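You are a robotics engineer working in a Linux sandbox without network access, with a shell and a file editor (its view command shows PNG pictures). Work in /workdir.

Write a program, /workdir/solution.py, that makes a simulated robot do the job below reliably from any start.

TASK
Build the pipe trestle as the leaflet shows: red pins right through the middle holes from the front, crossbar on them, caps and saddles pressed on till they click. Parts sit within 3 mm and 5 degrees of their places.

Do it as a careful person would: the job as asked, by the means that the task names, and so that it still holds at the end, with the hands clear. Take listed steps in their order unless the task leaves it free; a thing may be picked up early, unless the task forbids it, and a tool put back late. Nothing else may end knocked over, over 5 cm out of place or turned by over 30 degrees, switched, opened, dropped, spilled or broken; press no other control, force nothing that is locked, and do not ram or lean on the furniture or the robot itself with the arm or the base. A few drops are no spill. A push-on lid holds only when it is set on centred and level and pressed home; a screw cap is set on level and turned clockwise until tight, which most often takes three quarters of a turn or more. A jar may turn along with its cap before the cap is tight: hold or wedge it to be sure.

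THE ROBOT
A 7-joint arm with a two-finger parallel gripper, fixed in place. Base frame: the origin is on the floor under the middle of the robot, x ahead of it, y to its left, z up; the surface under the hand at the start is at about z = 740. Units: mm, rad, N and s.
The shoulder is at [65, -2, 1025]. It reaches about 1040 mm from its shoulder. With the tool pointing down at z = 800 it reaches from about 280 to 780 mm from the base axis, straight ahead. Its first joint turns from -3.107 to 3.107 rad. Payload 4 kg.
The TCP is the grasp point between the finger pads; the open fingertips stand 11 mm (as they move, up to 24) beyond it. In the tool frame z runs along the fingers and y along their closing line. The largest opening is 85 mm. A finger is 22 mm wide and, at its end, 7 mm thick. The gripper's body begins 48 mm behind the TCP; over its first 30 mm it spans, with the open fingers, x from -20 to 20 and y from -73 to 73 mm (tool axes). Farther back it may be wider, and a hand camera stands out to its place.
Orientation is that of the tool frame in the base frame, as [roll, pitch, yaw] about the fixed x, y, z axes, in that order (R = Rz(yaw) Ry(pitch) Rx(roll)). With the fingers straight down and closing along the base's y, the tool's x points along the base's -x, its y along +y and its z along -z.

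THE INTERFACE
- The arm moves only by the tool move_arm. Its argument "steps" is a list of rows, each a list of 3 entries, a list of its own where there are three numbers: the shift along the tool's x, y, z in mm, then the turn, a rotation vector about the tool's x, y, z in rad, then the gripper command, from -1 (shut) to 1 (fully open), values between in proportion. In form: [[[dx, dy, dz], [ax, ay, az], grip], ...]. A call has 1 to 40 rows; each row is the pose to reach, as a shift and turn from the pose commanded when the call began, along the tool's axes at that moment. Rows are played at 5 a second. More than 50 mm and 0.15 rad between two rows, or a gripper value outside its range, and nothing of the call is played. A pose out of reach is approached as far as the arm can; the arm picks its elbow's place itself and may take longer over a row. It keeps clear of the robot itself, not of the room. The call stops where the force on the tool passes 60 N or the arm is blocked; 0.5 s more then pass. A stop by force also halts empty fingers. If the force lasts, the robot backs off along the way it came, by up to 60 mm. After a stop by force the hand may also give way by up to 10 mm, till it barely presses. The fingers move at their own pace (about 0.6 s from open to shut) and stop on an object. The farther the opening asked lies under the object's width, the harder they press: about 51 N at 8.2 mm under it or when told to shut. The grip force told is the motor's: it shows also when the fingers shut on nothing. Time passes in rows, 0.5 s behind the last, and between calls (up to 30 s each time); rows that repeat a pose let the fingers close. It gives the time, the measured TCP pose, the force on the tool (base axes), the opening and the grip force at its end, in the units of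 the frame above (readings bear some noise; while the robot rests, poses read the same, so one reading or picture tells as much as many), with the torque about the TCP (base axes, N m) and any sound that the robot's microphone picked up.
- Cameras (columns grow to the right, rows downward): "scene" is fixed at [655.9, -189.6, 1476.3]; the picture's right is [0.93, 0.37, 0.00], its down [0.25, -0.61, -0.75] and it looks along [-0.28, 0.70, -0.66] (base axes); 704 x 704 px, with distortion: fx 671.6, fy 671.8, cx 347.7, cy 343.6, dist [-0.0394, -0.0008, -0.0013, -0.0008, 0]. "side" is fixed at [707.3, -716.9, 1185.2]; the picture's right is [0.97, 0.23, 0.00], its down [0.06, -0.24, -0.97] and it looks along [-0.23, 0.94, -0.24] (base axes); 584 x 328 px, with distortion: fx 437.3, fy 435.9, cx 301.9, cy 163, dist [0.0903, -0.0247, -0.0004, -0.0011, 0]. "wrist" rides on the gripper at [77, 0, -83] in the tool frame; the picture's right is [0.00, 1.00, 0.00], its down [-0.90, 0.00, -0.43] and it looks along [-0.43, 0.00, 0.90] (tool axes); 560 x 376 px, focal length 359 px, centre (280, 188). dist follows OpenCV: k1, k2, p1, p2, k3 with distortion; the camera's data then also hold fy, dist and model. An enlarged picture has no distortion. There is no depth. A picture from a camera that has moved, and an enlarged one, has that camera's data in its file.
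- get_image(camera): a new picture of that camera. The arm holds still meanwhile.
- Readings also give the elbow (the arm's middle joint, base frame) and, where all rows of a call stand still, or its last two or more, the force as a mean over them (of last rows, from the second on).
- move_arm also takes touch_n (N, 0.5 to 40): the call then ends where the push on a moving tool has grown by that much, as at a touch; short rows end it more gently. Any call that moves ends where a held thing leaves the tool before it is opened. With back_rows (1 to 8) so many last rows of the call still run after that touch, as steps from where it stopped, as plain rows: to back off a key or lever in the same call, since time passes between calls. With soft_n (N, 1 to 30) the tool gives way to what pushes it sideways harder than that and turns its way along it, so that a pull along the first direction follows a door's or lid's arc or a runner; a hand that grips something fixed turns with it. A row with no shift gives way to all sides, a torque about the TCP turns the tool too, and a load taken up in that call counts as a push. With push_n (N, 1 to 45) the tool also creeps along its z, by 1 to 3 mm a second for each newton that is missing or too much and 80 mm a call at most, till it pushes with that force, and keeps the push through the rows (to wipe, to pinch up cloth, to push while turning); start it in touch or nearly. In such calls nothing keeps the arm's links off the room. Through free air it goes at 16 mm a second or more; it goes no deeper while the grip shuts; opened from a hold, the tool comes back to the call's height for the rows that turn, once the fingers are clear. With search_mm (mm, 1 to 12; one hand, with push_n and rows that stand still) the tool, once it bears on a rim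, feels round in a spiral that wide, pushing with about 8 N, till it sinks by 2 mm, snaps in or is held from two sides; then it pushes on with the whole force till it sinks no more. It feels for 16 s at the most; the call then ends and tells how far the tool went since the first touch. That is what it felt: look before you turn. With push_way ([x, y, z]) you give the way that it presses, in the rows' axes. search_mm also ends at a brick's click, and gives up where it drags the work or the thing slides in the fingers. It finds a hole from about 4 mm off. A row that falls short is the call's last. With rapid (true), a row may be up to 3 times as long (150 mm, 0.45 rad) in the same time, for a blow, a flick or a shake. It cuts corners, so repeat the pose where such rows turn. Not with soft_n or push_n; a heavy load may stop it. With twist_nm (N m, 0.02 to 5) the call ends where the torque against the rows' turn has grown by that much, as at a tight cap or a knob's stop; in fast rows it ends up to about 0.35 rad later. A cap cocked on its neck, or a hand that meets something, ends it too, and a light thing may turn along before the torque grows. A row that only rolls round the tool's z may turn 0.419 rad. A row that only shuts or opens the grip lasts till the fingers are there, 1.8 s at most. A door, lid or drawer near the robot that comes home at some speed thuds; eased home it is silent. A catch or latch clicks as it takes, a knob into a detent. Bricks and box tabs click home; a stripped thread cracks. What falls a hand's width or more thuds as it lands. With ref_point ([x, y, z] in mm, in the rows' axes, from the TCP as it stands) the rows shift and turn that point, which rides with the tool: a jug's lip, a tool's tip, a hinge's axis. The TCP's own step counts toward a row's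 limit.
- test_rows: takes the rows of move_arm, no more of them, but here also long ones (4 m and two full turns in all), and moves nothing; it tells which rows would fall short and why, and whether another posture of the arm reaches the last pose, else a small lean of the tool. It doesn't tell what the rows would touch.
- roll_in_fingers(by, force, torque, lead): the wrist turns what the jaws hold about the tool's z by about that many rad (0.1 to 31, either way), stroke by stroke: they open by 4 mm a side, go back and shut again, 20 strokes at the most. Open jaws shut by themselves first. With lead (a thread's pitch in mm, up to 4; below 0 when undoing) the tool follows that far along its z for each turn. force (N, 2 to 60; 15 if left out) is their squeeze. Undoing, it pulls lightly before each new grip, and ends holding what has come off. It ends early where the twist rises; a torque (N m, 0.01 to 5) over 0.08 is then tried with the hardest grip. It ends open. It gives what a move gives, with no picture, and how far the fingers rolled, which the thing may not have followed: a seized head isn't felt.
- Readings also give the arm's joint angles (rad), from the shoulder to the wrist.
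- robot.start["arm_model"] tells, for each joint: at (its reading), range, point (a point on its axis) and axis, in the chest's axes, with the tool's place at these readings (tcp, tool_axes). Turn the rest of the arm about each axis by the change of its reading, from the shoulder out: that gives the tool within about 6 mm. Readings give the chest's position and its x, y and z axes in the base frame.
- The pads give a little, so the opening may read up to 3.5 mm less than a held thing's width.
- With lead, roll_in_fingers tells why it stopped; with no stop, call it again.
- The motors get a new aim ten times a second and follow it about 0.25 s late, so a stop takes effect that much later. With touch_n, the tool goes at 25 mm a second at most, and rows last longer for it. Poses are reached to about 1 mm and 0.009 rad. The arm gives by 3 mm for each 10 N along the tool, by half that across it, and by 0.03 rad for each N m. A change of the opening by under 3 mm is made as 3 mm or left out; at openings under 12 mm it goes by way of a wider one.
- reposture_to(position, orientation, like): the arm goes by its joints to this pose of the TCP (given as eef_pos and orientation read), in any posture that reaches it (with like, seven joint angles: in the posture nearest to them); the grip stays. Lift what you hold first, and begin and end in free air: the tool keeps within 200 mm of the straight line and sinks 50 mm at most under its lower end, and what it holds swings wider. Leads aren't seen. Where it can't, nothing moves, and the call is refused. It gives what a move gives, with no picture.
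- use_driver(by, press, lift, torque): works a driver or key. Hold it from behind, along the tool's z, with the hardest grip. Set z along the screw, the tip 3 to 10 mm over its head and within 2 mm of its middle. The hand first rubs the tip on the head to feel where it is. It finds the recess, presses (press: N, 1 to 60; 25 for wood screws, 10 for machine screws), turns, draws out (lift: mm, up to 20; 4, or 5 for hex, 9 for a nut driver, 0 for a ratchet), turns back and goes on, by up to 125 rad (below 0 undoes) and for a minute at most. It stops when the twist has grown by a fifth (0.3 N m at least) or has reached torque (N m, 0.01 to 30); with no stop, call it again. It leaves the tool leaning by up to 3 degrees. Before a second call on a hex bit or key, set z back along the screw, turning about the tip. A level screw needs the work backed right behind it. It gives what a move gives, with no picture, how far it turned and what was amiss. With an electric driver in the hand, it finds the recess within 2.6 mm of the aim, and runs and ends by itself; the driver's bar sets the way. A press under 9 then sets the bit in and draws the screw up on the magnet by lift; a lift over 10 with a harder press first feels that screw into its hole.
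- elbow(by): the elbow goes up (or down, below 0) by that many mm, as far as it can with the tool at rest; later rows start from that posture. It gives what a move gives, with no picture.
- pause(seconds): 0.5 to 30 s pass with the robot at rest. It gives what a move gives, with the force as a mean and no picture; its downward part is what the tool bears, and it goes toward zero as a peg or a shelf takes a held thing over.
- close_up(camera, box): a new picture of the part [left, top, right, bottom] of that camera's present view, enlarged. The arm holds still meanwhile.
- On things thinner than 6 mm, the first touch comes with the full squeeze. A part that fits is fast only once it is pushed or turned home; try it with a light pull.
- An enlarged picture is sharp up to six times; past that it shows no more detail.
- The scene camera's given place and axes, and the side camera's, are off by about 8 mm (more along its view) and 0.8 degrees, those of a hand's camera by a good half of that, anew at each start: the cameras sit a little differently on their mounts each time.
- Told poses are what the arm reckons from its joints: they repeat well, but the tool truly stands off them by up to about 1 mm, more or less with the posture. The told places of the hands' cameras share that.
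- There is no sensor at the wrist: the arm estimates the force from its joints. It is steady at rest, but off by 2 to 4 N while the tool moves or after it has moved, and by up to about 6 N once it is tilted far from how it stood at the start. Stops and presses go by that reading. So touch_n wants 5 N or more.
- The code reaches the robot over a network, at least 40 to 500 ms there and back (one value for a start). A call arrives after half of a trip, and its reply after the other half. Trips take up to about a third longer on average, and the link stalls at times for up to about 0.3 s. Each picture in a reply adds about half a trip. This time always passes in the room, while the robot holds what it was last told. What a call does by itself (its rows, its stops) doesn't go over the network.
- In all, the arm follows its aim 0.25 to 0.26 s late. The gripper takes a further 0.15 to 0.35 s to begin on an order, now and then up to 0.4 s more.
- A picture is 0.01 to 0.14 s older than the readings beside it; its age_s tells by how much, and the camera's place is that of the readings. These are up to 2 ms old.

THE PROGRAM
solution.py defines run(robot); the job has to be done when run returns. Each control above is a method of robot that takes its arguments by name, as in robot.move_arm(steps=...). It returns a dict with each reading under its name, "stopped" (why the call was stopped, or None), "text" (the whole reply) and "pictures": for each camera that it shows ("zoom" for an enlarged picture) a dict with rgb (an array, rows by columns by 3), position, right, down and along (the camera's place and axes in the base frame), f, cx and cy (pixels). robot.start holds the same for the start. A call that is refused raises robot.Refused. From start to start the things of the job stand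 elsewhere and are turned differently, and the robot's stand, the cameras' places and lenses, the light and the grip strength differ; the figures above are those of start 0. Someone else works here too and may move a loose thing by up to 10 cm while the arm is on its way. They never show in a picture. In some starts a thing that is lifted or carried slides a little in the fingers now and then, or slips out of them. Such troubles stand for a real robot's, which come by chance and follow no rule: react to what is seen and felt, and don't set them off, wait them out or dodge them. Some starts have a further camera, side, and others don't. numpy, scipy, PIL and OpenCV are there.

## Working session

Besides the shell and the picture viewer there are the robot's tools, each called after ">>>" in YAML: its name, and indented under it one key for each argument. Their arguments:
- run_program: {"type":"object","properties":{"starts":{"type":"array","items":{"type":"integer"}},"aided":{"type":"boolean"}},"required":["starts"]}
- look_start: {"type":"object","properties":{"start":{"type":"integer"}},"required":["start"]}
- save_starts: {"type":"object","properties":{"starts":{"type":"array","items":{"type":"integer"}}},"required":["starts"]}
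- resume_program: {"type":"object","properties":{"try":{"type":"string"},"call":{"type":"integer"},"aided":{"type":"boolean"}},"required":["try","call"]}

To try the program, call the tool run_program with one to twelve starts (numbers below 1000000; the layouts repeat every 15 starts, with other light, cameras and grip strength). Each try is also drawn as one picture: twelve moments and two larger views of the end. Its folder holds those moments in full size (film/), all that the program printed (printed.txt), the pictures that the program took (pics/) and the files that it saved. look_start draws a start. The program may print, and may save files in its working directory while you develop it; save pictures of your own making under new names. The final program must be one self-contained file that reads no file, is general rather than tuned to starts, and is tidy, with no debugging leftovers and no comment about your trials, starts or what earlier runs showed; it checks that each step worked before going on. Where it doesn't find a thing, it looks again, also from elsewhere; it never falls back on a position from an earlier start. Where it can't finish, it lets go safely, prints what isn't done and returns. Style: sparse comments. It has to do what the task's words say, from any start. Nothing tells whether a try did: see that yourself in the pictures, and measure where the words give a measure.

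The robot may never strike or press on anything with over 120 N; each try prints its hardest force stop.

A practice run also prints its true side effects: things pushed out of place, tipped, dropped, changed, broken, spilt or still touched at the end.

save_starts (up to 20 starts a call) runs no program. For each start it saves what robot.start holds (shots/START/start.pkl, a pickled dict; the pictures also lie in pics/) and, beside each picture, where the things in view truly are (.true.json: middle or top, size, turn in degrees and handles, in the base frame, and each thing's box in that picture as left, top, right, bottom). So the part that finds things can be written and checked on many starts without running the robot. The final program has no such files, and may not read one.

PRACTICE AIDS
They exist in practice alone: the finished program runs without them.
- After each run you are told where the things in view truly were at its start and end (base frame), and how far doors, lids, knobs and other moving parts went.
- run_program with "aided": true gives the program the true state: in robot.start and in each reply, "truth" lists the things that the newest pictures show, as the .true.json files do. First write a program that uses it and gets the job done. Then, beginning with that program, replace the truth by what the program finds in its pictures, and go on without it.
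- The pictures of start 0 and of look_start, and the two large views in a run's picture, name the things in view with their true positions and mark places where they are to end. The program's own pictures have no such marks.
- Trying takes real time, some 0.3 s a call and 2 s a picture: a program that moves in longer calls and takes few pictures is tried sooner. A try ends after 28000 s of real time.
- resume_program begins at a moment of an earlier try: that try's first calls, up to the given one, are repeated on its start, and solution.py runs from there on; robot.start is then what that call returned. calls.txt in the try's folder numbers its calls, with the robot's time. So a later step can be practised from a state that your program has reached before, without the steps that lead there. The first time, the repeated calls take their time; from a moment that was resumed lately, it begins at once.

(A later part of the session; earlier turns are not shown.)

>>> run_program:
  starts: [14,32,35,36,38,39,41,42]

```text
start 14: the program ran to its end; ended at 1176 s after 524 calls; force stops 0; side effects: none; picture: runs/015_start14/film.png
truly, at the start (base frame, mm): trestle foot middle [482.0, -4.0, 767.0], turned 84.0 degrees; sleeved crossbar middle [352.0, 208.0, 758.0], turned -104.0 degrees; trestle post middle [584.0, -154.0, 825.0], turned 88.0 degrees; locking pin middle [363.0, -282.0, 755.0], turned -84.0 degrees; trestle post middle [602.0, -40.0, 825.0], turned -133.0 degrees; locking pin middle [369.0, -342.0, 755.0], turned -84.0 degrees; post cap middle [518.0, -252.0, 750.0], turned -102.0 degrees; pipe saddle middle [589.0, -264.0, 755.0], turned -116.0 degrees; post cap middle [500.0, -368.0, 750.0], turned -92.0 degrees;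 pipe saddle middle [676.0, -367.0, 755.0], turned -157.0 degrees; leaflet middle [793.0, -28.0, 873.0], turned -107.0 degrees
truly, at the end (base frame, mm): trestle foot middle [482.0, -4.0, 767.0], turned 84.0 degrees; sleeved crossbar middle [482.0, -5.0, 869.0], turned -96.0 degrees; trestle post middle [492.0, 95.0, 837.0], turned -6.0 degrees; locking pin middle [483.0, -104.0, 846.0], turned 85.0 degrees; trestle post middle [471.0, -104.0, 837.0], turned -96.0 degrees; locking pin middle [504.0, 94.0, 846.0], turned 84.0 degrees; post cap middle [471.0, -104.0, 921.0], turned -96.0 degrees; pipe saddle middle [477.0, -40.0, 883.0], turned -96.0 degrees; post cap middle [492.0, 95.0, 921.0], turned -96.0 degrees; pipe saddle middle [480.0, -361.0, 755.0], turned 139.0 degrees; pin rest middle [362.0, -312.0, 748.0], turned -84.0 degrees; nut carton middle [460.0, -545.0, 749.0], turned -3.0 degrees
truly, parts that move: brown sample box lid flap turns from 90 (shut) to 0 (open) degrees: 0 at the start, 0 to 0 on the way, 0 at the end; brown sample box left lid wing turns from 90 (shut) to 0 (open) degrees: 0 at the start, 0 to 0 on the way, 0 at the end; brown sample box lid turns from 90 (shut) to 0 (open) degrees: 0 at the start, 0 to 0 on the way, 0 at the end; brown sample box right lid wing turns from 90 (shut) to 0 (open) degrees: 0 at the start, 0 to 0 on the way, 0 at the end
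left post: the post slipped out of the fingers
left post: the arm was stopped on its way
right saddle: the saddle slipped out of the fingers
right saddle: the saddle could not be gripped
right saddle: the saddle could not be gripped
right saddle: the saddle could not be gripped
right saddle: the saddle could not be gripped
right saddle: the saddle could not be gripped
right saddle: the saddle could not be gripped
right saddle: the saddle could not be gripped
right saddle: the saddle could not be gripped
right saddle: the saddle could not be gripped
Stopped: the right saddle could not be fitted. Not done: right saddle

start 32: the program ran to its end; ended at 585 s after 303 calls; force stops 0; side effects: none; picture: runs/015_start32/film.png
truly, at the start (base frame, mm): trestle foot middle [509.0, 475.0, 767.0], turned 133.0 degrees; sleeved crossbar middle [214.0, 430.0, 758.0], turned -53.0 degrees; trestle post middle [345.0, 511.0, 825.0], turned -67.0 degrees; locking pin middle [565.0, 180.0, 755.0], turned 161.0 degrees; trestle post middle [388.0, 241.0, 825.0], turned 133.0 degrees; locking pin middle [624.0, 152.0, 755.0], turned -47.0 degrees; post cap middle [692.0, 208.0, 750.0], turned -52.0 degrees; pipe saddle middle [712.0, 345.0, 755.0], turned -33.0 degrees; post cap middle [711.0, 123.0, 750.0], turned -10.0 degrees; pipe saddle middle [784.0, 283.0, 755.0], turned -64.0 degrees
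truly, at the end (base frame, mm): trestle foot middle [508.0, 474.0, 767.0], turned 133.0 degrees; sleeved crossbar middle [508.0, 475.0, 869.0], turned -47.0 degrees; trestle post middle [440.0, 547.0, 837.0], turned -47.0 degrees; locking pin middle [584.0, 410.0, 846.0], turned 133.0 degrees; trestle post middle [576.0, 402.0, 837.0], turned 133.0 degrees; locking pin middle [448.0, 555.0, 846.0], turned 133.0 degrees; post cap middle [576.0, 402.0, 921.0], turned -47.0 degrees; pipe saddle middle [532.0, 448.0, 883.0], turned 134.0 degrees; post cap middle [440.0, 547.0, 921.0], turned 43.0 degrees; pipe saddle middle [483.0, 500.0, 883.0], turned -47.0 degrees; pin rest middle [592.0, 179.0, 748.0], turned -46.0 degrees
truly, parts that move: brown sample box lid flap turns from 90 (shut) to 0 (open) degrees: 0 at the start, 0 to 0 on the way, 0 at the end; brown sample box lid turns from 90 (shut) to 0 (open) degrees: 0 at the start, 0 to 0 on the way, 0 at the end; brown sample box left lid wing turns from 90 (shut) to 0 (open) degrees: 0 at the start, 0 to 0 on the way, 0 at the end; brown sample box right lid wing turns from 90 (shut) to 0 (open) degrees: 0 at the start, 0 to 0 on the way, 0 at the end
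right pin: the pin is not where it was
The trestle is built.

start 35: the program ran to its end; ended at 1252 s after 505 calls; force stops 0; side effects: none; picture: runs/015_start35/film.png
truly, at the start (base frame, mm): trestle foot middle [516.0, 384.0, 767.0], turned -109.0 degrees; sleeved crossbar middle [256.0, 499.0, 758.0], turned 180.0 degrees; trestle post middle [308.0, 658.0, 825.0], turned -166.0 degrees; locking pin middle [571.0, 146.0, 755.0], turned -42.0 degrees; trestle post middle [192.0, 682.0, 825.0], turned 22.0 degrees; locking pin middle [615.0, 105.0, 755.0], turned -42.0 degrees; post cap middle [680.0, 286.0, 750.0], turned 119.0 degrees; pipe saddle middle [720.0, 345.0, 755.0], turned -37.0 degrees; post cap middle [642.0, 242.0, 750.0], turned -67.0 degrees; pipe saddle middle [803.0, 308.0, 755.0], turned -68.0 degrees; pin rest middle [591.0, 123.0, 748.0], turned -42.0 degrees
truly, at the end (base frame, mm): trestle foot middle [516.0, 384.0, 767.0], turned -109.0 degrees; sleeved crossbar middle [516.0, 384.0, 869.0], turned -109.0 degrees; trestle post middle [548.0, 479.0, 837.0], turned 161.0 degrees; locking pin middle [537.0, 483.0, 846.0], turned -109.0 degrees; trestle post middle [484.0, 290.0, 837.0], turned -19.0 degrees; locking pin middle [473.0, 294.0, 846.0], turned -109.0 degrees; post cap middle [681.0, 482.0, 755.0], turned 43.0 degrees; pipe saddle middle [720.0, 345.0, 755.0], turned -37.0 degrees; post cap middle [548.0, 479.0, 921.0], turned -19.0 degrees; pipe saddle middle [803.0, 308.0, 755.0], turned -68.0 degrees; pin rest middle [591.0, 123.0, 748.0], turned -42.0 degrees
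truly, parts that move: brown sample box lid flap turns from 90 (shut) to 0 (open) degrees: 0 at the start, 0 to 0 on the way, 0 at the end; brown sample box lid turns from 90 (shut) to 0 (open) degrees: 0 at the start, 0 to 0 on the way, 0 at the end; brown sample box right lid wing turns from 90 (shut) to 0 (open) degrees: 0 at the start, 0 to 0 on the way, 0 at the end; brown sample box left lid wing turns from 90 (shut) to 0 (open) degrees: 0 at the start, 0 to 0 on the way, 0 at the end
left cap: the cap could not be gripped
right cap: the cap slipped out of the fingers
right cap: the cap could not be gripped
right cap: the cap is not where it was
right cap: the cap could not be gripped
right cap: the cap is not where it was
right cap: the cap is not where it was
right cap: the cap is not where it was
right cap: the cap is not where it was
right cap: the cap is not where it was
right cap: the cap is not where it was
right cap: the cap is not where it was
right cap: the cap is not where it was
Stopped: the right cap could not be fitted. Not done: right cap, left saddle, right saddle

start 36: the program ran to its end; ended at 32 s after 10 calls; force stops 0; side effects: none; picture: runs/015_start36/film.png
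truly, at the start (base frame, mm): trestle foot middle [391.0, 511.0, 767.0], turned 131.0 degrees; sleeved crossbar middle [285.0, 441.0, 758.0], turned 128.0 degrees; trestle post middle [599.0, 448.0, 825.0], turned -4.0 degrees; locking pin middle [524.0, 213.0, 755.0], turned -21.0 degrees; trestle post middle [255.0, 373.0, 825.0], turned -114.0 degrees; locking pin middle [580.0, 192.0, 755.0], turned -21.0 degrees; post cap middle [617.0, 290.0, 750.0], turned -35.0 degrees; pipe saddle middle [511.0, 345.0, 755.0], turned -129.0 degrees; post cap middle [731.0, 280.0, 750.0], turned -48.0 degrees; pipe saddle middle [690.0, 362.0, 755.0], turned -70.0 degrees; pin rest middle [551.0, 199.0, 748.0], turned -21.0 degrees
truly, at the end (base frame, mm): trestle foot middle [391.0, 511.0, 767.0], turned 131.0 degrees; sleeved crossbar middle [285.0, 441.0, 758.0], turned 128.0 degrees; trestle post middle [599.0, 448.0, 825.0], turned -4.0 degrees; locking pin middle [524.0, 213.0, 755.0], turned -21.0 degrees; trestle post middle [255.0, 373.0, 825.0], turned -114.0 degrees; locking pin middle [580.0, 192.0, 755.0], turned -21.0 degrees; post cap middle [617.0, 290.0, 750.0], turned -35.0 degrees; pipe saddle middle [511.0, 345.0, 755.0], turned -129.0 degrees; post cap middle [731.0, 280.0, 750.0], turned -48.0 degrees; pipe saddle middle [690.0, 362.0, 755.0], turned -70.0 degrees; pin rest middle [551.0, 199.0, 748.0], turned -21.0 degrees
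Stopped: the arm was stopped on its way. Not done: the whole trestle

start 38: the program ran to its end; ended at 413 s after 235 calls; force stops 0; side effects: none; picture: runs/015_start38/film.png
truly, at the start (base frame, mm): trestle foot middle [443.0, 298.0, 767.0], turned 6.0 degrees; sleeved crossbar middle [228.0, 413.0, 758.0], turned -150.0 degrees; trestle post middle [357.0, 552.0, 825.0], turned 101.0 degrees; locking pin middle [474.0, 68.0, 755.0], turned -48.0 degrees; trestle post middle [186.0, 507.0, 825.0], turned -174.0 degrees; locking pin middle [515.0, 23.0, 755.0], turned -48.0 degrees; post cap middle [583.0, 152.0, 750.0], turned 86.0 degrees; pipe saddle middle [688.0, 267.0, 755.0], turned -46.0 degrees; post cap middle [639.0, 236.0, 750.0], turned -19.0 degrees; pipe saddle middle [746.0, 238.0, 755.0], turned -30.0 degrees; pin rest middle [492.0, 43.0, 748.0], turned -48.0 degrees
truly, at the end (base frame, mm): trestle foot middle [443.0, 298.0, 767.0], turned 6.0 degrees; sleeved crossbar middle [443.0, 298.0, 869.0], turned -174.0 degrees; trestle post middle [343.0, 288.0, 837.0], turned 6.0 degrees; locking pin middle [344.0, 276.0, 846.0], turned 5.0 degrees; trestle post middle [542.0, 309.0, 837.0], turned 96.0 degrees; locking pin middle [543.0, 297.0, 846.0], turned 6.0 degrees; post cap middle [343.0, 288.0, 921.0], turned 96.0 degrees; pipe saddle middle [408.0, 295.0, 883.0], turned 6.0 degrees; post cap middle [542.0, 309.0, 921.0], turned -84.0 degrees; pipe saddle middle [479.0, 302.0, 883.0], turned 6.0 degrees; pin rest middle [492.0, 43.0, 748.0], turned -48.0 degrees
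truly, parts that move: brown sample box lid flap turns from 90 (shut) to 0 (open) degrees: 0 at the start, 0 to 0 on the way, 0 at the end; brown sample box left lid wing turns from 90 (shut) to 0 (open) degrees: 0 at the start, 0 to 0 on the way, 0 at the end; brown sample box right lid wing turns from 90 (shut) to 0 (open) degrees: 0 at the start, 0 to 0 on the way, 0 at the end
The trestle is built.

start 39: the program ran to its end; ended at 500 s after 270 calls; force stops 0; side effects: none; picture: runs/015_start39/film.png
truly, at the start (base frame, mm): trestle foot middle [393.0, 294.0, 767.0], turned 14.0 degrees; sleeved crossbar middle [175.0, 486.0, 758.0], turned 10.0 degrees; trestle post middle [67.0, 594.0, 825.0], turned 74.0 degrees; locking pin middle [509.0, 115.0, 755.0], turned -54.0 degrees; trestle post middle [568.0, 408.0, 825.0], turned 155.0 degrees; locking pin middle [545.0, 67.0, 755.0], turned -54.0 degrees; post cap middle [592.0, 257.0, 750.0], turned -46.0 degrees; pipe saddle middle [687.0, 323.0, 755.0], turned -56.0 degrees; post cap middle [671.0, 227.0, 750.0], turned -10.0 degrees; pipe saddle middle [764.0, 271.0, 755.0], turned -32.0 degrees; pin rest middle [524.0, 89.0, 748.0], turned -54.0 degrees
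truly, at the end (base frame, mm): trestle foot middle [393.0, 294.0, 767.0], turned 14.0 degrees; sleeved crossbar middle [393.0, 294.0, 869.0], turned 14.0 degrees; trestle post middle [490.0, 318.0, 837.0], turned 14.0 degrees; locking pin middle [299.0, 259.0, 846.0], turned 15.0 degrees; trestle post middle [296.0, 271.0, 837.0], turned 104.0 degrees; locking pin middle [493.0, 306.0, 846.0], turned 15.0 degrees; post cap middle [296.0, 271.0, 921.0], turned 14.0 degrees; pipe saddle middle [358.0, 286.0, 883.0], turned -166.0 degrees; post cap middle [490.0, 318.0, 921.0], turned -77.0 degrees; pipe saddle middle [428.0, 303.0, 883.0], turned 14.0 degrees; pin rest middle [524.0, 89.0, 748.0], turned -54.0 degrees
truly, parts that move: brown sample box lid flap turns from 90 (shut) to 0 (open) degrees: 0 at the start, 0 to 0 on the way, 0 at the end; brown sample box left lid wing turns from 90 (shut) to 0 (open) degrees: 0 at the start, 0 to 0 on the way, 0 at the end; brown sample box lid turns from 90 (shut) to 0 (open) degrees: 0 at the start, 0 to 0 on the way, 0 at the end; brown sample box right lid wing turns from 90 (shut) to 0 (open) degrees: 0 at the start, 0 to 0 on the way, 0 at the end
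crossbar: the crossbar could not be gripped
The trestle is built.

start 41: the program ran to its end; ended at 581 s after 285 calls; force stops 0; side effects: none; picture: runs/015_start41/film.png
truly, at the start (base frame, mm): trestle foot middle [487.0, 280.0, 767.0], turned 49.0 degrees; sleeved crossbar middle [298.0, 337.0, 758.0], turned -114.0 degrees; trestle post middle [326.0, 583.0, 825.0], turned -135.0 degrees; locking pin middle [501.0, 81.0, 755.0], turned -22.0 degrees; trestle post middle [213.0, 646.0, 825.0], turned -114.0 degrees; locking pin middle [557.0, 58.0, 755.0], turned -22.0 degrees; post cap middle [579.0, 230.0, 750.0], turned 26.0 degrees; pipe saddle middle [685.0, 230.0, 755.0], turned 36.0 degrees; post cap middle [630.0, 10.0, 750.0], turned -71.0 degrees; pipe saddle middle [764.0, 164.0, 755.0], turned -33.0 degrees
truly, at the end (base frame, mm): trestle foot middle [487.0, 280.0, 767.0], turned 49.0 degrees; sleeved crossbar middle [487.0, 281.0, 869.0], turned -131.0 degrees; trestle post middle [421.0, 205.0, 837.0], turned -131.0 degrees; locking pin middle [430.0, 197.0, 846.0], turned 48.0 degrees; trestle post middle [552.0, 356.0, 837.0], turned -131.0 degrees; locking pin middle [561.0, 348.0, 846.0], turned 48.0 degrees; post cap middle [421.0, 205.0, 921.0], turned 49.0 degrees; pipe saddle middle [463.0, 254.0, 883.0], turned 49.0 degrees; post cap middle [552.0, 356.0, 921.0], turned -41.0 degrees; pipe saddle middle [510.0, 308.0, 883.0], turned 49.0 degrees; pin rest middle [528.0, 66.0, 748.0], turned -22.0 degrees; leaflet middle [650.0, 508.0, 873.0], turned -45.0 degrees
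truly, parts that move: brown sample box lid flap turns from 90 (shut) to 0 (open) degrees: 0 at the start, 0 to 0 on the way, 0 at the end; brown sample box left lid wing turns from 90 (shut) to 0 (open) degrees: 0 at the start, 0 to 0 on the way, 0 at the end; brown sample box right lid wing turns from 90 (shut) to 0 (open) degrees: 0 at the start, 0 to 0 on the way, 0 at the end; brown sample box lid turns from 90 (shut) to 0 (open) degrees: 0 at the start, 0 to 0 on the way, 0 at the end
right saddle: the saddle is not where it was
The trestle is built.

start 42: the program ran to its end; ended at 564 s after 290 calls; force stops 0; side effects: none; picture: runs/015_start42/film.png
truly, at the start (base frame, mm): trestle foot middle [471.0, 344.0, 767.0], turned 46.0 degrees; sleeved crossbar middle [241.0, 511.0, 758.0], turned -149.0 degrees; trestle post middle [167.0, 743.0, 825.0], turned 169.0 degrees; locking pin middle [496.0, 189.0, 755.0], turned -52.0 degrees; trestle post middle [381.0, 611.0, 825.0], turned -133.0 degrees; locking pin middle [533.0, 142.0, 755.0], turned -52.0 degrees; post cap middle [586.0, 256.0, 750.0], turned -167.0 degrees; pipe saddle middle [667.0, 352.0, 755.0], turned -78.0 degrees; post cap middle [607.0, 120.0, 750.0], turned -50.0 degrees; pipe saddle middle [719.0, 293.0, 755.0], turned -30.0 degrees; pin rest middle [512.0, 163.0, 748.0], turned -52.0 degrees; nut carton middle [746.0, 46.0, 749.0], turned 42.0 degrees; washer carton middle [824.0, 124.0, 749.0], turned 42.0 degrees; brown sample box lid flap middle [841.0, -7.0, 741.0], turned to 0.0 degrees (shut 90.0, open 0.0)
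truly, at the end (base frame, mm): trestle foot middle [471.0, 345.0, 767.0], turned 46.0 degrees; sleeved crossbar middle [472.0, 345.0, 869.0], turned -134.0 degrees; trestle post middle [541.0, 416.0, 837.0], turned 136.0 degrees; locking pin middle [410.0, 265.0, 846.0], turned 45.0 degrees; trestle post middle [401.0, 273.0, 837.0], turned -134.0 degrees; locking pin middle [550.0, 408.0, 846.0], turned 46.0 degrees; post cap middle [401.0, 273.0, 921.0], turned -134.0 degrees; pipe saddle middle [446.0, 320.0, 883.0], turned -134.0 degrees; post cap middle [541.0, 416.0, 921.0], turned 46.0 degrees; pipe saddle middle [496.0, 371.0, 883.0], turned 47.0 degrees; pin rest middle [512.0, 164.0, 748.0], turned -52.0 degrees
truly, parts that move: brown sample box lid flap turns from 90 (shut) to 0 (open) degrees: 0 at the start, 0 to 0 on the way, 0 at the end; brown sample box left lid wing turns from 90 (shut) to 0 (open) degrees: 0 at the start, 0 to 0 on the way, 0 at the end; brown sample box lid turns from 90 (shut) to 0 (open) degrees: 0 at the start, 0 to 0 on the way, 0 at the end; brown sample box left back ear turns from 90 (shut) to 0 (open) degrees: 0 at the start, 0 to 0 on the way, 0 at the end; brown sample box right lid wing turns from 90 (shut) to 0 (open) degrees: 0 at the start, 0 to 0 on the way, 0 at the end
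right pin: the pin slipped out of the fingers
right pin: the arm was stopped on its way
The trestle is built.
```

```bash
cd /workdir && tools/sum.sh 015; tail -n 12 runs/015_start36/log.txt | cut -c1-330; grep -B6 -A3 "stopped on its way" runs/015_start14/log.txt runs/015_start42/log.txt | cut -c1-380
```

```text
== 015_start14 [524] cpu 78.19
  
  !![51] left post the post slipped out of the fingers
  
  !![52] left post the arm was stopped on its way
  Lpost(-0.0 0.1 0.2d 0.97) Rpost(-0.1 0.7 0.2d 0.99) s-0.5 s0.5 s0 Lpin(0.0 1.6 0.5d 1.00) s-0.5 s0.5 s0 Rpin(-0.2 1.8 0.2d 1.00) sunk4.75/0.78 crossbar(-0.2 0.1 0.8d 0.76) sunk0.04/0.49 Lcap(-0.3 0.2 0.1d 1.00 c) Rcap(0.2 0.3 0.0d 1.00 c) Lsaddle(-1.1 1.6 0.7d 0.90 c) 
  !![278] right saddle the saddle slipped out of the fingers
  REGRASP342.44 REGRASP253.75 
  !![327] right saddle the saddle could not be gripped
  REGRASP253.75 
  !![347] right saddle the saddle could not be gripped
  REGRASP253.75 
  !![367] right saddle the saddle could not be gripped
  REGRASP253.72 
  !![386] right saddle the saddle could not be gripped
  REGRASP253.76 
  !![410] right saddle the saddle could not be gripped
  REGRASP253.72 
  !![432] right saddle the saddle could not be gripped
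  REGRASP253.77 
  !![454] right saddle the saddle could not be gripped
  REGRASP253.74 
  !![474] right saddle the saddle could not be gripped
  REGRASP253.74 
  !![494] right saddle the saddle could not be gripped
  REGRASP253.76
== 015_start32 [303] cpu 23.58
  Lpost(-0.2 0.6 0.2d 1.00) Rpost(-0.2 0.6 0.2d 1.00) s0 s-0.5 s0 Lpin(6.2 1.9 0.5d 1.00) push0 Lpin(0.4 2.2 1.1d 0.84) 
  !![118] right pin the pin is not where it was
  SWUNG2.93 s0 s-0.5 s0 Rpin(5.6 2.1 0.3d 0.97) push0 Rpin(-0.7 2.2 0.3d 0.95) crossbar(-1.6 0.6 0.7d 0.73) Lcap(0.2 0.1 0.1d 1.00 c) Rcap(-0.1 0.1 0.1d 0.99 c) Lsaddle(0.7 0.5 0.6d 0.96) push1 Lsaddle(-0.5 0.2 0.7d 0.99 c) REGRASP130.08 Rsaddle(-0.6 0.4 0.7d 0.97 c)
== 015_start35 [505] cpu 113.35
  Lpost(-0.1 0.4 0.2d 0.99) sunk3.38/0.93 Rpost(-0.1 0.8 0.2d 0.99) s0 s0 s0 Lpin(0.4 1.7 0.1d 0.97) s0 s0 s0 Rpin(0.2 1.7 0.1d 1.00) crossbar(-1.4 0.9 0.7d 0.80) 
  !![173] left cap the cap could not be gripped
  Lcap(-0.0 0.2 0.0d 0.97 c) 
  !![214] right cap the cap slipped out of the fingers
  
  !![257] right cap the cap could not be gripped
  REGRASP281.99 
  !![283] right cap the cap is not where it was
  REGRASP434.87 
  !![312] right cap the cap could not be gripped
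  REGRASP279.39 
  !![338] right cap the cap is not where it was
  REGRASP279.00 
  !![363] right cap the cap is not where it was
  REGRASP294.77 
  !![388] right cap the cap is not where it was
  REGRASP277.75 
  !![411] right cap the cap is not where it was
  REGRASP278.28 
  !![435] right cap the cap is not where it was
  REGRASP277.64 
  !![457] right cap the cap is not where it was
  REGRASP277.80 
  !![481] right cap the cap is not where it was
  REGRASP277.35 
  !![503] right cap the cap is not where it was
 
== 015_start36 [10] cpu 3.52
  
== 015_start38 [235] cpu 20.52
  Lpost(0.0 0.7 0.1d 0.99) Rpost(-0.1 0.3 0.3d 1.00) s0 s0 s0 Lpin(-0.2 1.7 0.1d 1.00) s0 s0 s0 Rpin(0.5 1.7 0.1d 1.00) crossbar(0.0 0.3 0.8d 0.75) Lcap(0.5 0.3 0.1d 1.00 c) Rcap(-0.3 0.4 0.2d 1.00 c) Lsaddle(-0.2 0.3 0.7d 0.98 c) Rsaddle(-0.7 0.4 0.5d 0.96 c)
== 015_start39 [270] cpu 21.52
  Lpost(-0.1 0.3 0.2d 1.00) Rpost(-0.1 0.5 0.1d 0.96) s-0.5 s-0.5 s0 Lpin(0.5 1.6 0.1d 1.00) s0 s0 s0 Rpin(-0.3 1.2 0.1d 0.96) 
  !![141] crossbar the crossbar could not be gripped
  crossbar(1.2 0.6 0.8d 0.70) sunk-0./0.44 Lcap(-0.0 0.3 0.1d 0.73 c) Rcap(-0.3 0.6 0.2d 0.91 c) Lsaddle(-0.2 0.4 0.8d 0.96 c) Rsaddle(-0.7 0.1 0.7d 0.96 c)
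== 015_start41 [285] cpu 136.89
  Lpost(0.1 0.5 0.2d 1.00) Rpost(0.0 0.2 0.3d 0.96) s0 s0 s0 Lpin(0.2 2.1 0.3d 1.00) s0 s-0.5 s0 Rpin(0.3 2.0 0.1d 1.00) crossbar(-1.6 0.8 1.8d 0.85) Lcap(-0.2 0.1 0.1d 1.00 c) Rcap(-0.3 0.3 0.1d 1.00 c) Lsaddle(-1.6 0.9 0.9d 0.88 c) REGRASP362.06 
  !![253] right saddle the saddle is not where it was
  Rsaddle(-1.2 0.6 0.7d 0.98 c)
== 015_start42 [290] cpu 22.92
  Lpost(-0.1 0.6 0.1d 0.99) Rpost(-0.1 0.5 0.2d 1.00) s0 s0 s0 Lpin(-0.0 1.1 0.1d 1.00) 
  !![119] right pin the pin slipped out of the fingers
  
  !![120] right pin the arm was stopped on its way
  s0.5 s0.5 s0.5 Rpin(-0.2 1.1 0.3d 1.00) crossbar(0.2 0.4 1.9d 0.76) Lcap(0.2 0.2 0.1d 0.89 c) Rcap(-0.2 0.2 0.1d 1.00 c) Lsaddle(-0.1 0.2 0.6d 0.98 c) Rsaddle(0.2 0.2 0.7d 0.99) push1 Rsaddle(-0.5 0.3 0.7d 0.97 c)
[2]   mv t=9 22 [ 460.1  -23.6 1099.8] err [ 0.1  0.4 -0.2] [2. 3. 2.] F [0. 0. 2.] w 85.20 j3,7 2.46 0.83   
[3]   mv t=14 22 [ 459.9  -24.  1100.1] err [-0.1  0.   0.1] [ 2. -3. -2.] F [ 0. -1.  1.] w 85.20 j3,7 2.51 -1.54   
[4]   mv t=19 19 [ 459.9  -23.9 1100.3] err [-0.1  0.1  0.3] [2. 2. 2.] F [ 1. -0.  1.] w 85.20 j3,7 2.95 -3.06   
[5] search foot 0.62/0.89/96 0.37/0.53/17 0.36/0.56/25 0.34/0.52/16 best foot (406.8 523.7 771.1) yaw 131.4 tilt 0.0 sc 0.89 ev 96
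[7]   mv t=27 22 [ 381.   288.2 1100. ] err [-0.9  0.6  0. ] [-4. -5.  1.] F [-1. -0.  1.] w 85.20 j3,7 1.92 -2.02   
[8]   mv t=29 22 [ 324.3  351.  1101. ] err [ 257.3 -113.1    1. ] [   -3.   278. -1701.] F [0. 1. 2.] w 85.20 j3,7 1.68 -1.82   out of reach, approached as far as the arm can: row 6 (row 6: joint 1 at its end (1 is at the shoulder); short by 14.0 mm and 0.087 rad)
[10]   mv t=31 5 [ 325.1  348.8 1099.9] err [12.5 13.3 19.9] [132. -96.  -2.] F [ 0. -0.  1.] w 85.20 j3,7 1.69 -1.82   out of reach, approached as far as the arm can: row 1 (row 1: joint 1 at its end (1 is at the shoulder); short by 12.0 mm and 0.087 rad)
[10] cpu 3.52
runs/015_start14/log.txt-[48] fit#3 post (583.6 -154.1 825.0) yaw -2.2 tilt 0.0 sc 0.99 ev 72 
runs/015_start14/log.txt-[49]   mv t=106 3 [ 583.5 -154.3  893.3] err [-0.3 -0.4  0.1] [-4.  2. -1.] F [ 0. -1. -0.] w 30.00 j3,7 0.20 0.35   
runs/015_start14/log.txt-[50]   mv t=108 4 [ 583.  -154.2  923.6] err [-0.8 -0.3  0.4] [-4.  2. -1.] F [ 2.  2. -5.] w 30.00 j3,7 0.20 0.34   
runs/015_start14/log.txt-[51]   mv t=111 13 [480.1 -39.8 939.8] err [ 1.8 -0.5 15.8] [-5.  0. -2.] F [1. 1. 1.] w 0.00 j3,7 0.18 0.07  stopped in row 11: the held thing left the tool; the commanded pose is now the measured one stopped in row 11: the held thing left the tool; the commanded pose is now the measured one
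runs/015_start14/log.txt-[51] !! trouble left post the post slipped out of the fingers
runs/015_start14/log.txt-[52]   mv t=112 24 [479.5 -41.4 940.9] err [ 18.5  16.7 -29.5] [   1.    2. 2207.] F [0. 3. 0.] w 0.00 j3,7 0.20 -0.01  stopped in row 1: the held thing left the tool; the commanded pose is now the measured one stopped in row 1: the held thing left the tool; the commanded pose is now the measured one
runs/015_start14/log.txt:[52] !! trouble left post the arm was stopped on its way
runs/015_start14/log.txt-[52] plan left post cost 6.47 rests 0 direct True w 30 [  0.   0. 140.] lean 0.00 side -1.00
runs/015_start14/log.txt-[53]   mv t=115 11 [602.1 -39.4 962.9] err [ 0.1  0.5 -0.3] [-1.  4. -2.] F [ 1. -1. -1.] w 46.40 j3,7 0.32 -0.53   
runs/015_start14/log.txt-[54] fit#4 post (602.1 -39.5 825.0) yaw 47.0 tilt 0.0 sc 0.99 ev 79 
--
runs/015_start42/log.txt-[116]   mv t=231 4 [509.5 122.6 773.2] err [-0.   0.3  0.4] [-1. -1.  1.] F [-1. -2.  1.] w 34.10 j3,7 0.36 0.75   
runs/015_start42/log.txt-[117] fit#21 pin (534.0 141.5 755.0) yaw -51.9 tilt 0.0 sc 0.93 ev 45 
runs/015_start42/log.txt-[118]   mv t=233 3 [509.4 122.6 773.2] err [-0.1  0.3  0.4] [-1. -1.  1.] F [-1. -2.  1.] w 17.70 j3,7 0.36 0.75   
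runs/015_start42/log.txt-[119]   mv t=234 4 [509.6 122.2 803.5] err [ 0.1 -0.1  0.7] [-0. -3.  1.] F [-2. -2.  1.] w 8.10 j3,7 0.41 0.74   
runs/015_start42/log.txt-[119] !! trouble right pin the pin slipped out of the fingers
runs/015_start42/log.txt-[120]   mv t=235 22 [508.9 122.  803.5] err [  -9.1    2.8 -166.9] [  -0.    0. 1711.] F [-2. -2. -0.] w 0.00 j3,7 0.41 0.74  stopped in row 1: the held thing left the tool; the commanded pose is now the measured one stopped in row 1: the held thing left the tool; the commanded pose is now the measured one
runs/015_start42/log.txt:[120] !! trouble right pin the arm was stopped on its way
runs/015_start42/log.txt-[121]   mv t=240 22 [ 339.6  375.6 1100.7] err [0.  0.8 0.7] [-2.  1.  1.] F [-1.  0.  0.] w 0.00 j3,7 0.33 -0.01   
runs/015_start42/log.txt-[122]   mv t=244 16 [  48.9  470.5 1100.3] err [-0.   0.6  0.3] [-3.  0. -4.] F [-1. -2.  1.] w 0.00 j3,7 -0.09 -0.62   
runs/015_start42/log.txt-[124]   mv t=248 13 [ 254.9  428.1 1099.8] err [ 0.5  0.2 -0.2] [1. 1. 1.] F [-1.  0. -0.] w 0.00 j3,7 0.09 -0.57   
```

View /workdir/runs/015_start36/film.png

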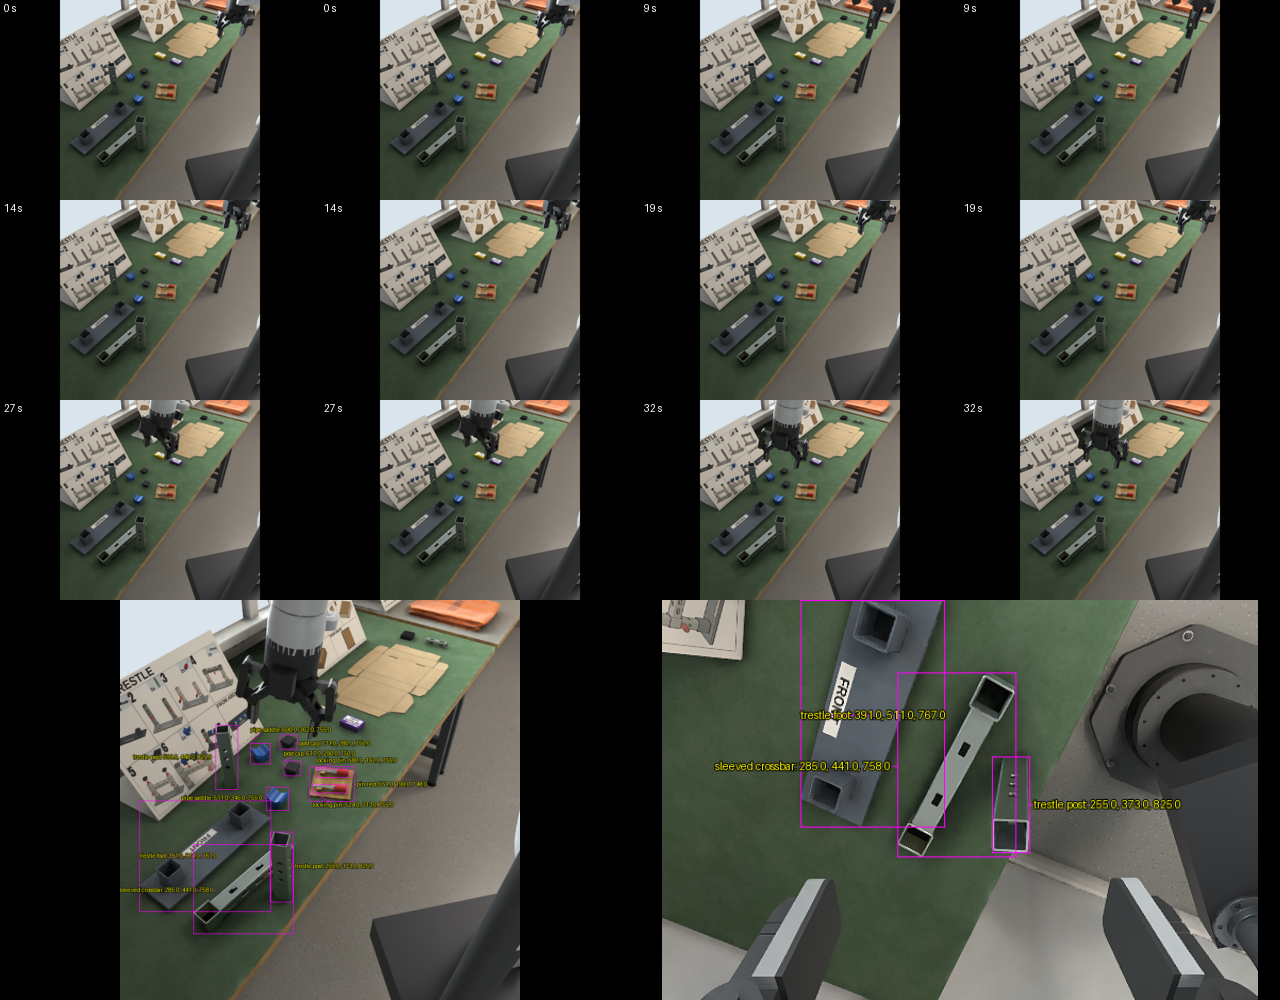

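```bash
cd /workdir && head -5 runs/015_start36/log.txt | cut -c1-250; head -12 runs/015_start36/calls.txt | cut -c1-250; python3 - <<'E'
import pickle,numpy as np
np.set_printoptions(precision=2,suppress=True,linewidth=170)
for n in range(15):
    s=pickle.load(open('/workdir/shots/%d/start.pkl'%n,'rb'))
    print(n,np.array(s['joint angles']),np.array(s['eef_pos']).round(),np.array(s['orientation']),np.array(s['elbow']).round())
print(s['arm_model'])
E
for d in runs/01[2-5]_*; do echo $d $(grep -o "j3,7 [-0-9.]*" $d/log.txt | awk '{v=$2<0?-$2:$2; if(v>m)m=v; if(NR==1)f=$2} END{print f,m}'); done
```

```text
[2]   mv t=9 22 [ 460.1  -23.6 1099.8] err [ 0.1  0.4 -0.2] [2. 3. 2.] F [0. 0. 2.] w 85.20 j3,7 2.46 0.83   
[3]   mv t=14 22 [ 459.9  -24.  1100.1] err [-0.1  0.   0.1] [ 2. -3. -2.] F [ 0. -1.  1.] w 85.20 j3,7 2.51 -1.54   
[4]   mv t=19 19 [ 459.9  -23.9 1100.3] err [-0.1  0.1  0.3] [2. 2. 2.] F [ 1. -0.  1.] w 85.20 j3,7 2.95 -3.06   
[5] search foot 0.62/0.89/96 0.37/0.53/17 0.36/0.56/25 0.34/0.52/16 best foot (406.8 523.7 771.1) yaw 131.4 tilt 0.0 sc 0.89 ev 96
[7]   mv t=27 22 [ 381.   288.2 1100. ] err [-0.9  0.6  0. ] [-4. -5.  1.] F [-1. -0.  1.] w 85.20 j3,7 1.92 -2.02   
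1 2.3 s elbow
2 8.7 s move_arm
3 13.9 s move_arm
4 18.6 s move_arm
5 18.9 s get_image
6 21.0 s elbow
7 27.4 s move_arm
8 29.3 s move_arm
9 30.3 s elbow
10 31.4 s move_arm
0 [ 1.17  0.34 -0.08  1.55  0.03  1.25  1.89] [ 205.  412. 1015.] [ 3.14  0.   -3.14] [ 118.  125. 1422.]
1 [ 0.92  0.27 -0.03  1.44  0.01  1.44  2.19] [ 308.  342. 1080.] [3.14 0.   3.14] [ 132.   85. 1431.]
2 [-0.13  0.53 -0.76  1.46  0.38  1.29  2.48] [504. 158. 996.] [ 3.14  0.   -3.14] [ 268.  -34. 1389.]
3 [ 0.37  0.37 -0.31  1.38  0.11  1.41  2.47] [ 439.  248. 1057.] [-3.14 -0.   -3.14] [ 202.   49. 1418.]
4 [ 1.1   0.19 -0.01  1.51  0.    1.44  2.04] [ 235.  350. 1088.] [-3.14  0.    3.14] [ 101.   69. 1438.]
5 [ 1.07  0.29 -0.01  1.49  0.    1.36  2.06] [ 260.  379. 1053.] [3.14 0.   3.14] [ 123.  104. 1428.]
6 [ 1.44  0.38 -0.07  1.54  0.03  1.22  1.64] [100. 449. 999.] [-3.14  0.    3.14] [  86.  153. 1416.]
7 [ 0.85  0.48 -0.04  1.41  0.02  1.25  2.25] [374. 381. 989.] [3.14 0.   3.14] [ 192.  144. 1397.]
8 [-0.13  0.33 -0.79  1.52  0.23  1.39  2.46] [ 426.  176. 1060.] [3.14 0.   3.14] [ 188.  -24. 1425.]
9 [ 1.08  0.32 -0.02  1.58  0.01  1.25  2.04] [ 256.  382. 1015.] [-3.14  0.   -3.14] [ 127.  113. 1425.]
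10 [-0.73  0.39 -1.41  1.55  0.39  1.53  2.47] [ 409.   89. 1095.] [ 3.14 -0.   -3.14] [ 169. -112. 1416.]
11 [1.17 0.31 0.   1.51 0.   1.32 1.98] [ 230.  398. 1038.] [-3.14  0.    3.14] [ 115.  116. 1426.]
12 [ 1.33  0.49  0.01  1.4  -0.01  1.25  1.83] [182. 484. 987.] [ 3.14 -0.   -3.14] [ 113.  192. 1395.]
13 [ 1.29  0.1  -0.01  1.59  0.    1.45  1.84] [ 153.  344. 1095.] [ 3.14  0.   -3.14] [  77.   41. 1443.]
14 [-0.45  0.42 -1.14  1.5   0.38  1.46  2.45] [ 442.  125. 1071.] [-3.14  0.   -3.14] [ 206.  -80. 1411.]
{'at': [-0.4489, 0.42045, -1.13638, 1.49941, 0.38205, 1.46451, 2.44765], 'range': [[-3.05433, 3.05433], [-2.19911, 2.19911], [-3.05433, 3.05433], [0.03491, 2.53073], [-3.05433, 3.05433], [-2.04204, 2.04204], [-3.05433, 3.05433]], 'point': [[60.0, 0.0, -128.4], [57.7, -4.8, 0.0], [132.3, -47.9, 192.1], [206.1, -80.4, 386.5], [361.7, 56.9, 366.7], [442.6, 124.4, 355.4], [442.5, 124.5, 188.0]], 'axis': [[0.0, 0.0, 1.0], [0.4339, 0.901, 0.0], [-0.3678, 0.1771, -0.9129], [-0.5634, 0.7385, 0.3703], [-0.7641, -0.6363, 0.1063], [-0.6399, 0.7684, -0.0005], [-0.0001, 0.0005, 1.0]], 'slides': [False, False, False, False, False, False, False], 'tcp': [442.5, 124.4, 45.9], 'tool_axes': [[-1.0, -0.0005, -0.0001], [-0.0005, 1.0, -0.0005], [0.0001, -0.0005, -1.0]]}
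runs/012_start14 -0.84 0.84
runs/012_start2 -0.34 1.02
runs/012_start4 -0.01 0.82
runs/013_start20 -0.13 1.01
runs/013_start26 -0.09 1.01
runs/013_start29 -0.36 0.45
runs/014_start14 -0.84 1.24
runs/014_start15 -0.04 0.78
runs/014_start16 -0.14 0.58
runs/014_start17 -0.55 0.93
runs/014_start19 -0.02 0.88
runs/014_start29 -0.36 1.18
runs/015_start14 -0.84 1.04
runs/015_start32 -0.02 0.99
runs/015_start35 -0.06 1.02
runs/015_start36 2.46 2.95
runs/015_start38 -0.54 0.62
runs/015_start39 -0.73 0.73
runs/015_start41 -0.07 0.83
runs/015_start42 -0.64 0.69
```

>>> save_starts:
  starts: [21,36,51,66,81,23,24,27,28,30,31,34,43]

```text
shots/21: start.pkl, pics/000_scene.true.json, pics/000_wrist.true.json, pics/000_side.true.json
shots/36: start.pkl, pics/000_scene.true.json, pics/000_wrist.true.json, pics/000_side.true.json
shots/51: start.pkl, pics/000_scene.true.json, pics/000_wrist.true.json, pics/000_side.true.json
shots/66: start.pkl, pics/000_scene.true.json, pics/000_wrist.true.json, pics/000_side.true.json
shots/81: start.pkl, pics/000_scene.true.json, pics/000_wrist.true.json, pics/000_side.true.json
shots/23: start.pkl, pics/000_scene.true.json, pics/000_wrist.true.json, pics/000_side.true.json
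shots/24: start.pkl, pics/000_scene.true.json, pics/000_wrist.true.json, pics/000_side.true.json
shots/27: start.pkl, pics/000_scene.true.json, pics/000_wrist.true.json, pics/000_side.true.json
shots/28: start.pkl, pics/000_scene.true.json, pics/000_wrist.true.json, pics/000_side.true.json
shots/30: start.pkl, pics/000_scene.true.json, pics/000_wrist.true.json, pics/000_side.true.json
shots/31: start.pkl, pics/000_scene.true.json, pics/000_wrist.true.json, pics/000_side.true.json
shots/34: start.pkl, pics/000_scene.true.json, pics/000_wrist.true.json, pics/000_side.true.json
shots/43: start.pkl, pics/000_scene.true.json, pics/000_wrist.true.json, pics/000_side.true.json
```

```bash
cd /workdir && python3 - <<'E'
import pickle,numpy as np,glob
np.set_printoptions(precision=2,suppress=True,linewidth=170)
for n in sorted(int(f.split('/')[-1]) for f in glob.glob('/workdir/shots/*')):
    if n<15: continue
    s=pickle.load(open('/workdir/shots/%d/start.pkl'%n,'rb'))
    print(n,n%15,np.array(s['joint angles']),np.array(s['eef_pos']).round(),np.array(s['orientation']),np.array(s['elbow']).round())
E
grep -n "reposture" -r dev/*.py runs/*/calls.txt | head
```

```text
21 6 [ 0.96  0.27 -0.02  1.43  0.01  1.45  2.16] [ 297.  350. 1082.] [-3.14  0.   -3.14] [ 129.   88. 1431.]
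23 8 [ 0.66  0.4  -0.12  1.42  0.05  1.32  2.36] [ 405.  314. 1026.] [ 3.14 -0.    3.14] [ 193.   95. 1412.]
24 9 [ 0.53  0.46 -0.16  1.25  0.07  1.44  2.45] [ 458.  294. 1052.] [3.14 0.   3.14] [ 222.   89. 1403.]
27 12 [ 0.31  0.19 -0.39  1.62  0.07  1.35  2.44] [ 365.  222. 1059.] [-3.14  0.    3.14] [ 137.   18. 1438.]
28 13 [-0.23  0.32 -0.89  1.45  0.25  1.49  2.48] [ 426.  161. 1093.] [3.14 0.   3.14] [ 182.  -36. 1426.]
30 0 [ 1.29  0.33  0.01  1.5  -0.    1.31  1.85] [ 181.  423. 1032.] [-3.14  0.   -3.14] [ 103.  129. 1423.]
31 1 [-0.01  0.31 -0.65  1.59  0.2   1.31  2.48] [ 421.  184. 1036.] [ 3.14  0.   -3.14] [ 186.   -8. 1426.]
34 4 [ 1.02  0.27  0.01  1.42 -0.    1.45  2.13] [ 283.  362. 1084.] [ 3.14  0.   -3.14] [ 124.   93. 1430.]
36 6 [ 2.16 -0.73  1.4   1.52  0.73  1.73  2.46] [ 460.  -24. 1086.] [3.14 0.   3.14] [ 223. -224. 1342.]
43 13 [ 1.14  0.3  -0.02  1.48  0.01  1.36  1.98] [ 232.  397. 1050.] [-3.14  0.   -3.14] [ 117.  112. 1426.]
51 6 [ 0.68  0.23 -0.13  1.62  0.03  1.3   2.33] [ 340.  279. 1041.] [ 3.14  0.   -3.14] [ 137.   55. 1435.]
66 6 [ 0.06  0.27 -0.56  1.46  0.14  1.45  2.52] [ 420.  187. 1086.] [-3.14  0.    3.14] [ 169.    0. 1431.]
81 6 [-0.56  0.61 -0.95  1.38  0.5   1.4   2.76] [ 543.  -14. 1012.] [ 3.14  0.   -3.14] [ 257. -134. 1372.]
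```

```bash
cd /workdir && awk '/^\[27[5-9]\]|^\[(29|30|31|32)[0-9]\]/' runs/015_start14/log.txt | grep -v "thing \(post\|pin\|foot\|leaf\|cross\|cap\)" | cut -c1-230 | grep -v " 1[01][0-9][0-9]\.[0-9]\] err" | tail -n 60
```

```text
[275] fit#59 saddle (676.0 -366.8 755.5) yaw 22.2 tilt 0.0 sc 0.97 ev 88 
[276]   mv t=556 3 [ 675.  -367.6  768.5] err [ 0.1 -0.  -0.2] [-2.  3. -4.] F [1. 1. 1.] w 36.80 j3,7 0.14 1.06   
[277]   mv t=558 4 [ 675.  -367.5  799.2] err [0.1 0.1 0.5] [-2.  3. -4.] F [ 1.  0. -0.] w 36.80 j3,7 0.14 1.06   
[278]   mv t=563 22 [540.3 -54.7 956.3] err [ 42.3 -38.8   0.6] [  -2.    1. -161.] F [ 2. -1. -1.] w 0.00 j3,7 -0.07 1.46  stopped in row 20: the held thing left the tool; the commanded pose is now the measured one heard: thud | 
[278] !! trouble right saddle the saddle slipped out of the fingers
[279]   mv t=568 22 [ 519.4  -73.6 1001. ] err [-0.2 -0.2  0. ] [-3. -3. -0.] F [ 1.  0. -0.] w 0.00 j3,7 0.46 -0.68   
[300] views 4
[300] search saddle 0.46/0.24/-58 0.41/0.27/-67 0.32/0.29/-34 0.29/0.32/-40 0.28/0.19/-66 0.26/0.18/-67 best saddle (444.6 -132.0 755.5) yaw 173.7 tilt 0.0 sc 0.29 ev -35
[300] search saddle 0.51/0.93/134 0.46/0.37/-27 0.46/0.27/-51 0.43/0.31/-55 0.42/0.36/-25 0.41/0.25/-68 0.39/0.27/-53 0.38/0.36/-29 0.37/0.74/20 0.37/0.34/-37 0.36/0.32/-56 0.35/0.35/-45 best saddle (577.3 -299.8 758.4) yaw 64.0 t
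[300] thing saddle (476.9 -39.5 883.0) yaw 84.0 tilt 0.0 sc 0.90 ev 57
[300] thing saddle (577.3 -299.8 758.4) yaw 64.0 tilt 90.0 sc 0.93 ev 134
[300] plan right saddle cost 342.44 rests 96 direct False w 40 [ 0.  0. 24.] lean 0.00 side -0.00
[303]   mv t=644 17 [ 584.2 -303.5  838.4] err [-0.8  0.1 -0.1] [ 1. -0. -3.] F [ 1.  0. -0.] w 56.40 j3,7 0.12 0.13   
[304]   mv t=645 4 [ 584.2 -303.5  838.5] err [-0.8  0.1  0. ] [ 1. -0. -3.] F [ 1.  0. -0.] w 56.40 j3,7 0.12 0.13   
[305] fit#60 saddle (577.0 -299.0 758.4) yaw 63.8 tilt 90.0 sc 0.84 ev 57 
[306]   mv t=647 2 [ 584.1 -302.8  817.9] err [-0.5  0.  -0.6] [ 1. -0.  1.] F [0. 0. 1.] w 56.00 j3,7 0.11 0.14   
[307]   mv t=650 4 [ 583.8 -302.3  768.1] err [-0.8  0.5 -0.4] [ 1. -0.  1.] F [0. 1. 2.] w 56.00 j3,7 0.11 0.14 {'touch_n': 10}  
[308]   mv t=652 4 [ 584.  -302.5  768.6] err [-0.6  0.3  0.1] [ 1. -0.  1.] F [0. 1. 2.] w 56.00 j3,7 0.11 0.14   
[309] fit#61 saddle (577.0 -299.0 758.4) yaw 63.9 tilt 90.0 sc 0.99 ev 67 
[310]   mv t=654 3 [ 584.  -302.5  768.5] err [-0.6  0.3  0. ] [ 1. -0.  1.] F [0. 1. 2.] w 40.00 j3,7 0.11 0.14   
[311]   mv t=655 4 [ 583.9 -302.5  798.1] err [-0.7  0.3 -0.4] [ 1. -0.  1.] F [ 1.  1. -1.] w 40.00 j3,7 0.11 0.14   
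[312]   mv t=660 18 [ 535.8 -276.7  813.6] err [-0.4  0.1  0.1] [ 4. -1. -1.] F [ 2. -0. -0.] w 40.00 j3,7 0.54 -1.19   
[313] fit#62 saddle (539.8 -269.9 803.3) yaw -29.4 tilt 90.2 sc 1.00 ev 34 
[313] hold sunk saddle shift [-0.03 -0.13  0.22] turn [0. 0. 0.] sc 1.00 ev 33
[313] hold chosen saddle shift [-0.03 -0.13  0.22] turn [0. 0. 0.] sc 1.00 ev 33
[314]   mv t=662 5 [ 535.3 -276.4  788.3] err [-0.7  0.4 -0.4] [ 4. -1. -1.] F [2. 1. 1.] w 40.00 j3,7 0.52 -1.18   
[315]   mv t=664 4 [ 536.  -277.2  789.1] err [-0.7  0.  -0. ] [ 4. -1. -1.] F [ 1.  2. -0.] w 40.00 j3,7 0.52 -1.18   
[316]   mv t=666 13 [ 535.9 -277.3  768.6] err [-0.1 -0.5 14.9] [ 4. -1. -1.] F [1. 0. 1.] w 40.00 j3,7 0.50 -1.16 {'touch_n': 6} stopped in row 10: the force on the tool changed by as much as was asked; the commanded pose now lie
[317]   mv t=668 3 [ 536.6 -276.9  768.6] err [0.7 0.4 0. ] [0. 0. 0.] F [0. 0. 0.] w 56.00 j3,7 0.50 -1.17   
[318]   mv t=670 6 [ 536.6 -276.   813.5] err [ 0.   1.1 -0.1] [0. 0. 0.] F [ 0.  0. -1.] w 56.00 j3,7 0.54 -1.20   
[318] plan right saddle cost 253.75 rests 96 direct False w 40 [ 0.  0. 24.] lean 45.00 side -0.71
[320]   mv t=677 13 [ 506.3 -329.8  819.1] err [ 0.3  0.7 -0.2] [-1.  1. -1.] F [2. 1. 1.] w 56.00 j3,7 -0.20 -0.89   
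[321] fit#63 saddle (540.4 -269.9 758.4) yaw -29.1 tilt 90.0 sc 1.00 ev 45 
[322]   mv t=678 2 [ 513.5 -316.9  805.1] err [ 0.   1.2 -0. ] [-1.  1. -4.] F [ 2. -0.  2.] w 56.00 j3,7 -0.21 -0.88   
[323]   mv t=681 4 [ 531.  -286.1  769.5] err [ 0.3  1.1 -0.3] [-1.  1. -4.] F [ 2. -1.  1.] w 56.00 j3,7 -0.24 -0.87 {'touch_n': 10}  
[324]   mv t=683 4 [ 531.1 -286.8  770. ] err [0.4 0.4 0.2] [-1.  1. -4.] F [ 2. -1.  1.] w 56.00 j3,7 -0.24 -0.87   
[325] fit#64 saddle (541.9 -272.9 758.4) yaw -40.6 tilt 90.0 sc 0.94 ev 68 
[326]   mv t=685 3 [ 531.1 -286.8  770. ] err [0.4 0.4 0.2] [-1.  1. -4.] F [ 2. -1.  1.] w 56.00 j3,7 -0.24 -0.87   
[327]   mv t=686 5 [ 515.7 -314.5  801.8] err [ 0.2 -0.  -0.1] [-0. -0.  0.] F [2. 2. 0.] w 56.00 j3,7 -0.22 -0.89   
[327] !! trouble right saddle the saddle could not be gripped
[328]   mv t=692 25 [ 517.2 -279.9  970.6] err [0.4 1.5 0.2] [-5. -2.  2.] F [ 2. -1.  0.] w 56.00 j3,7 0.20 -2.18   
```

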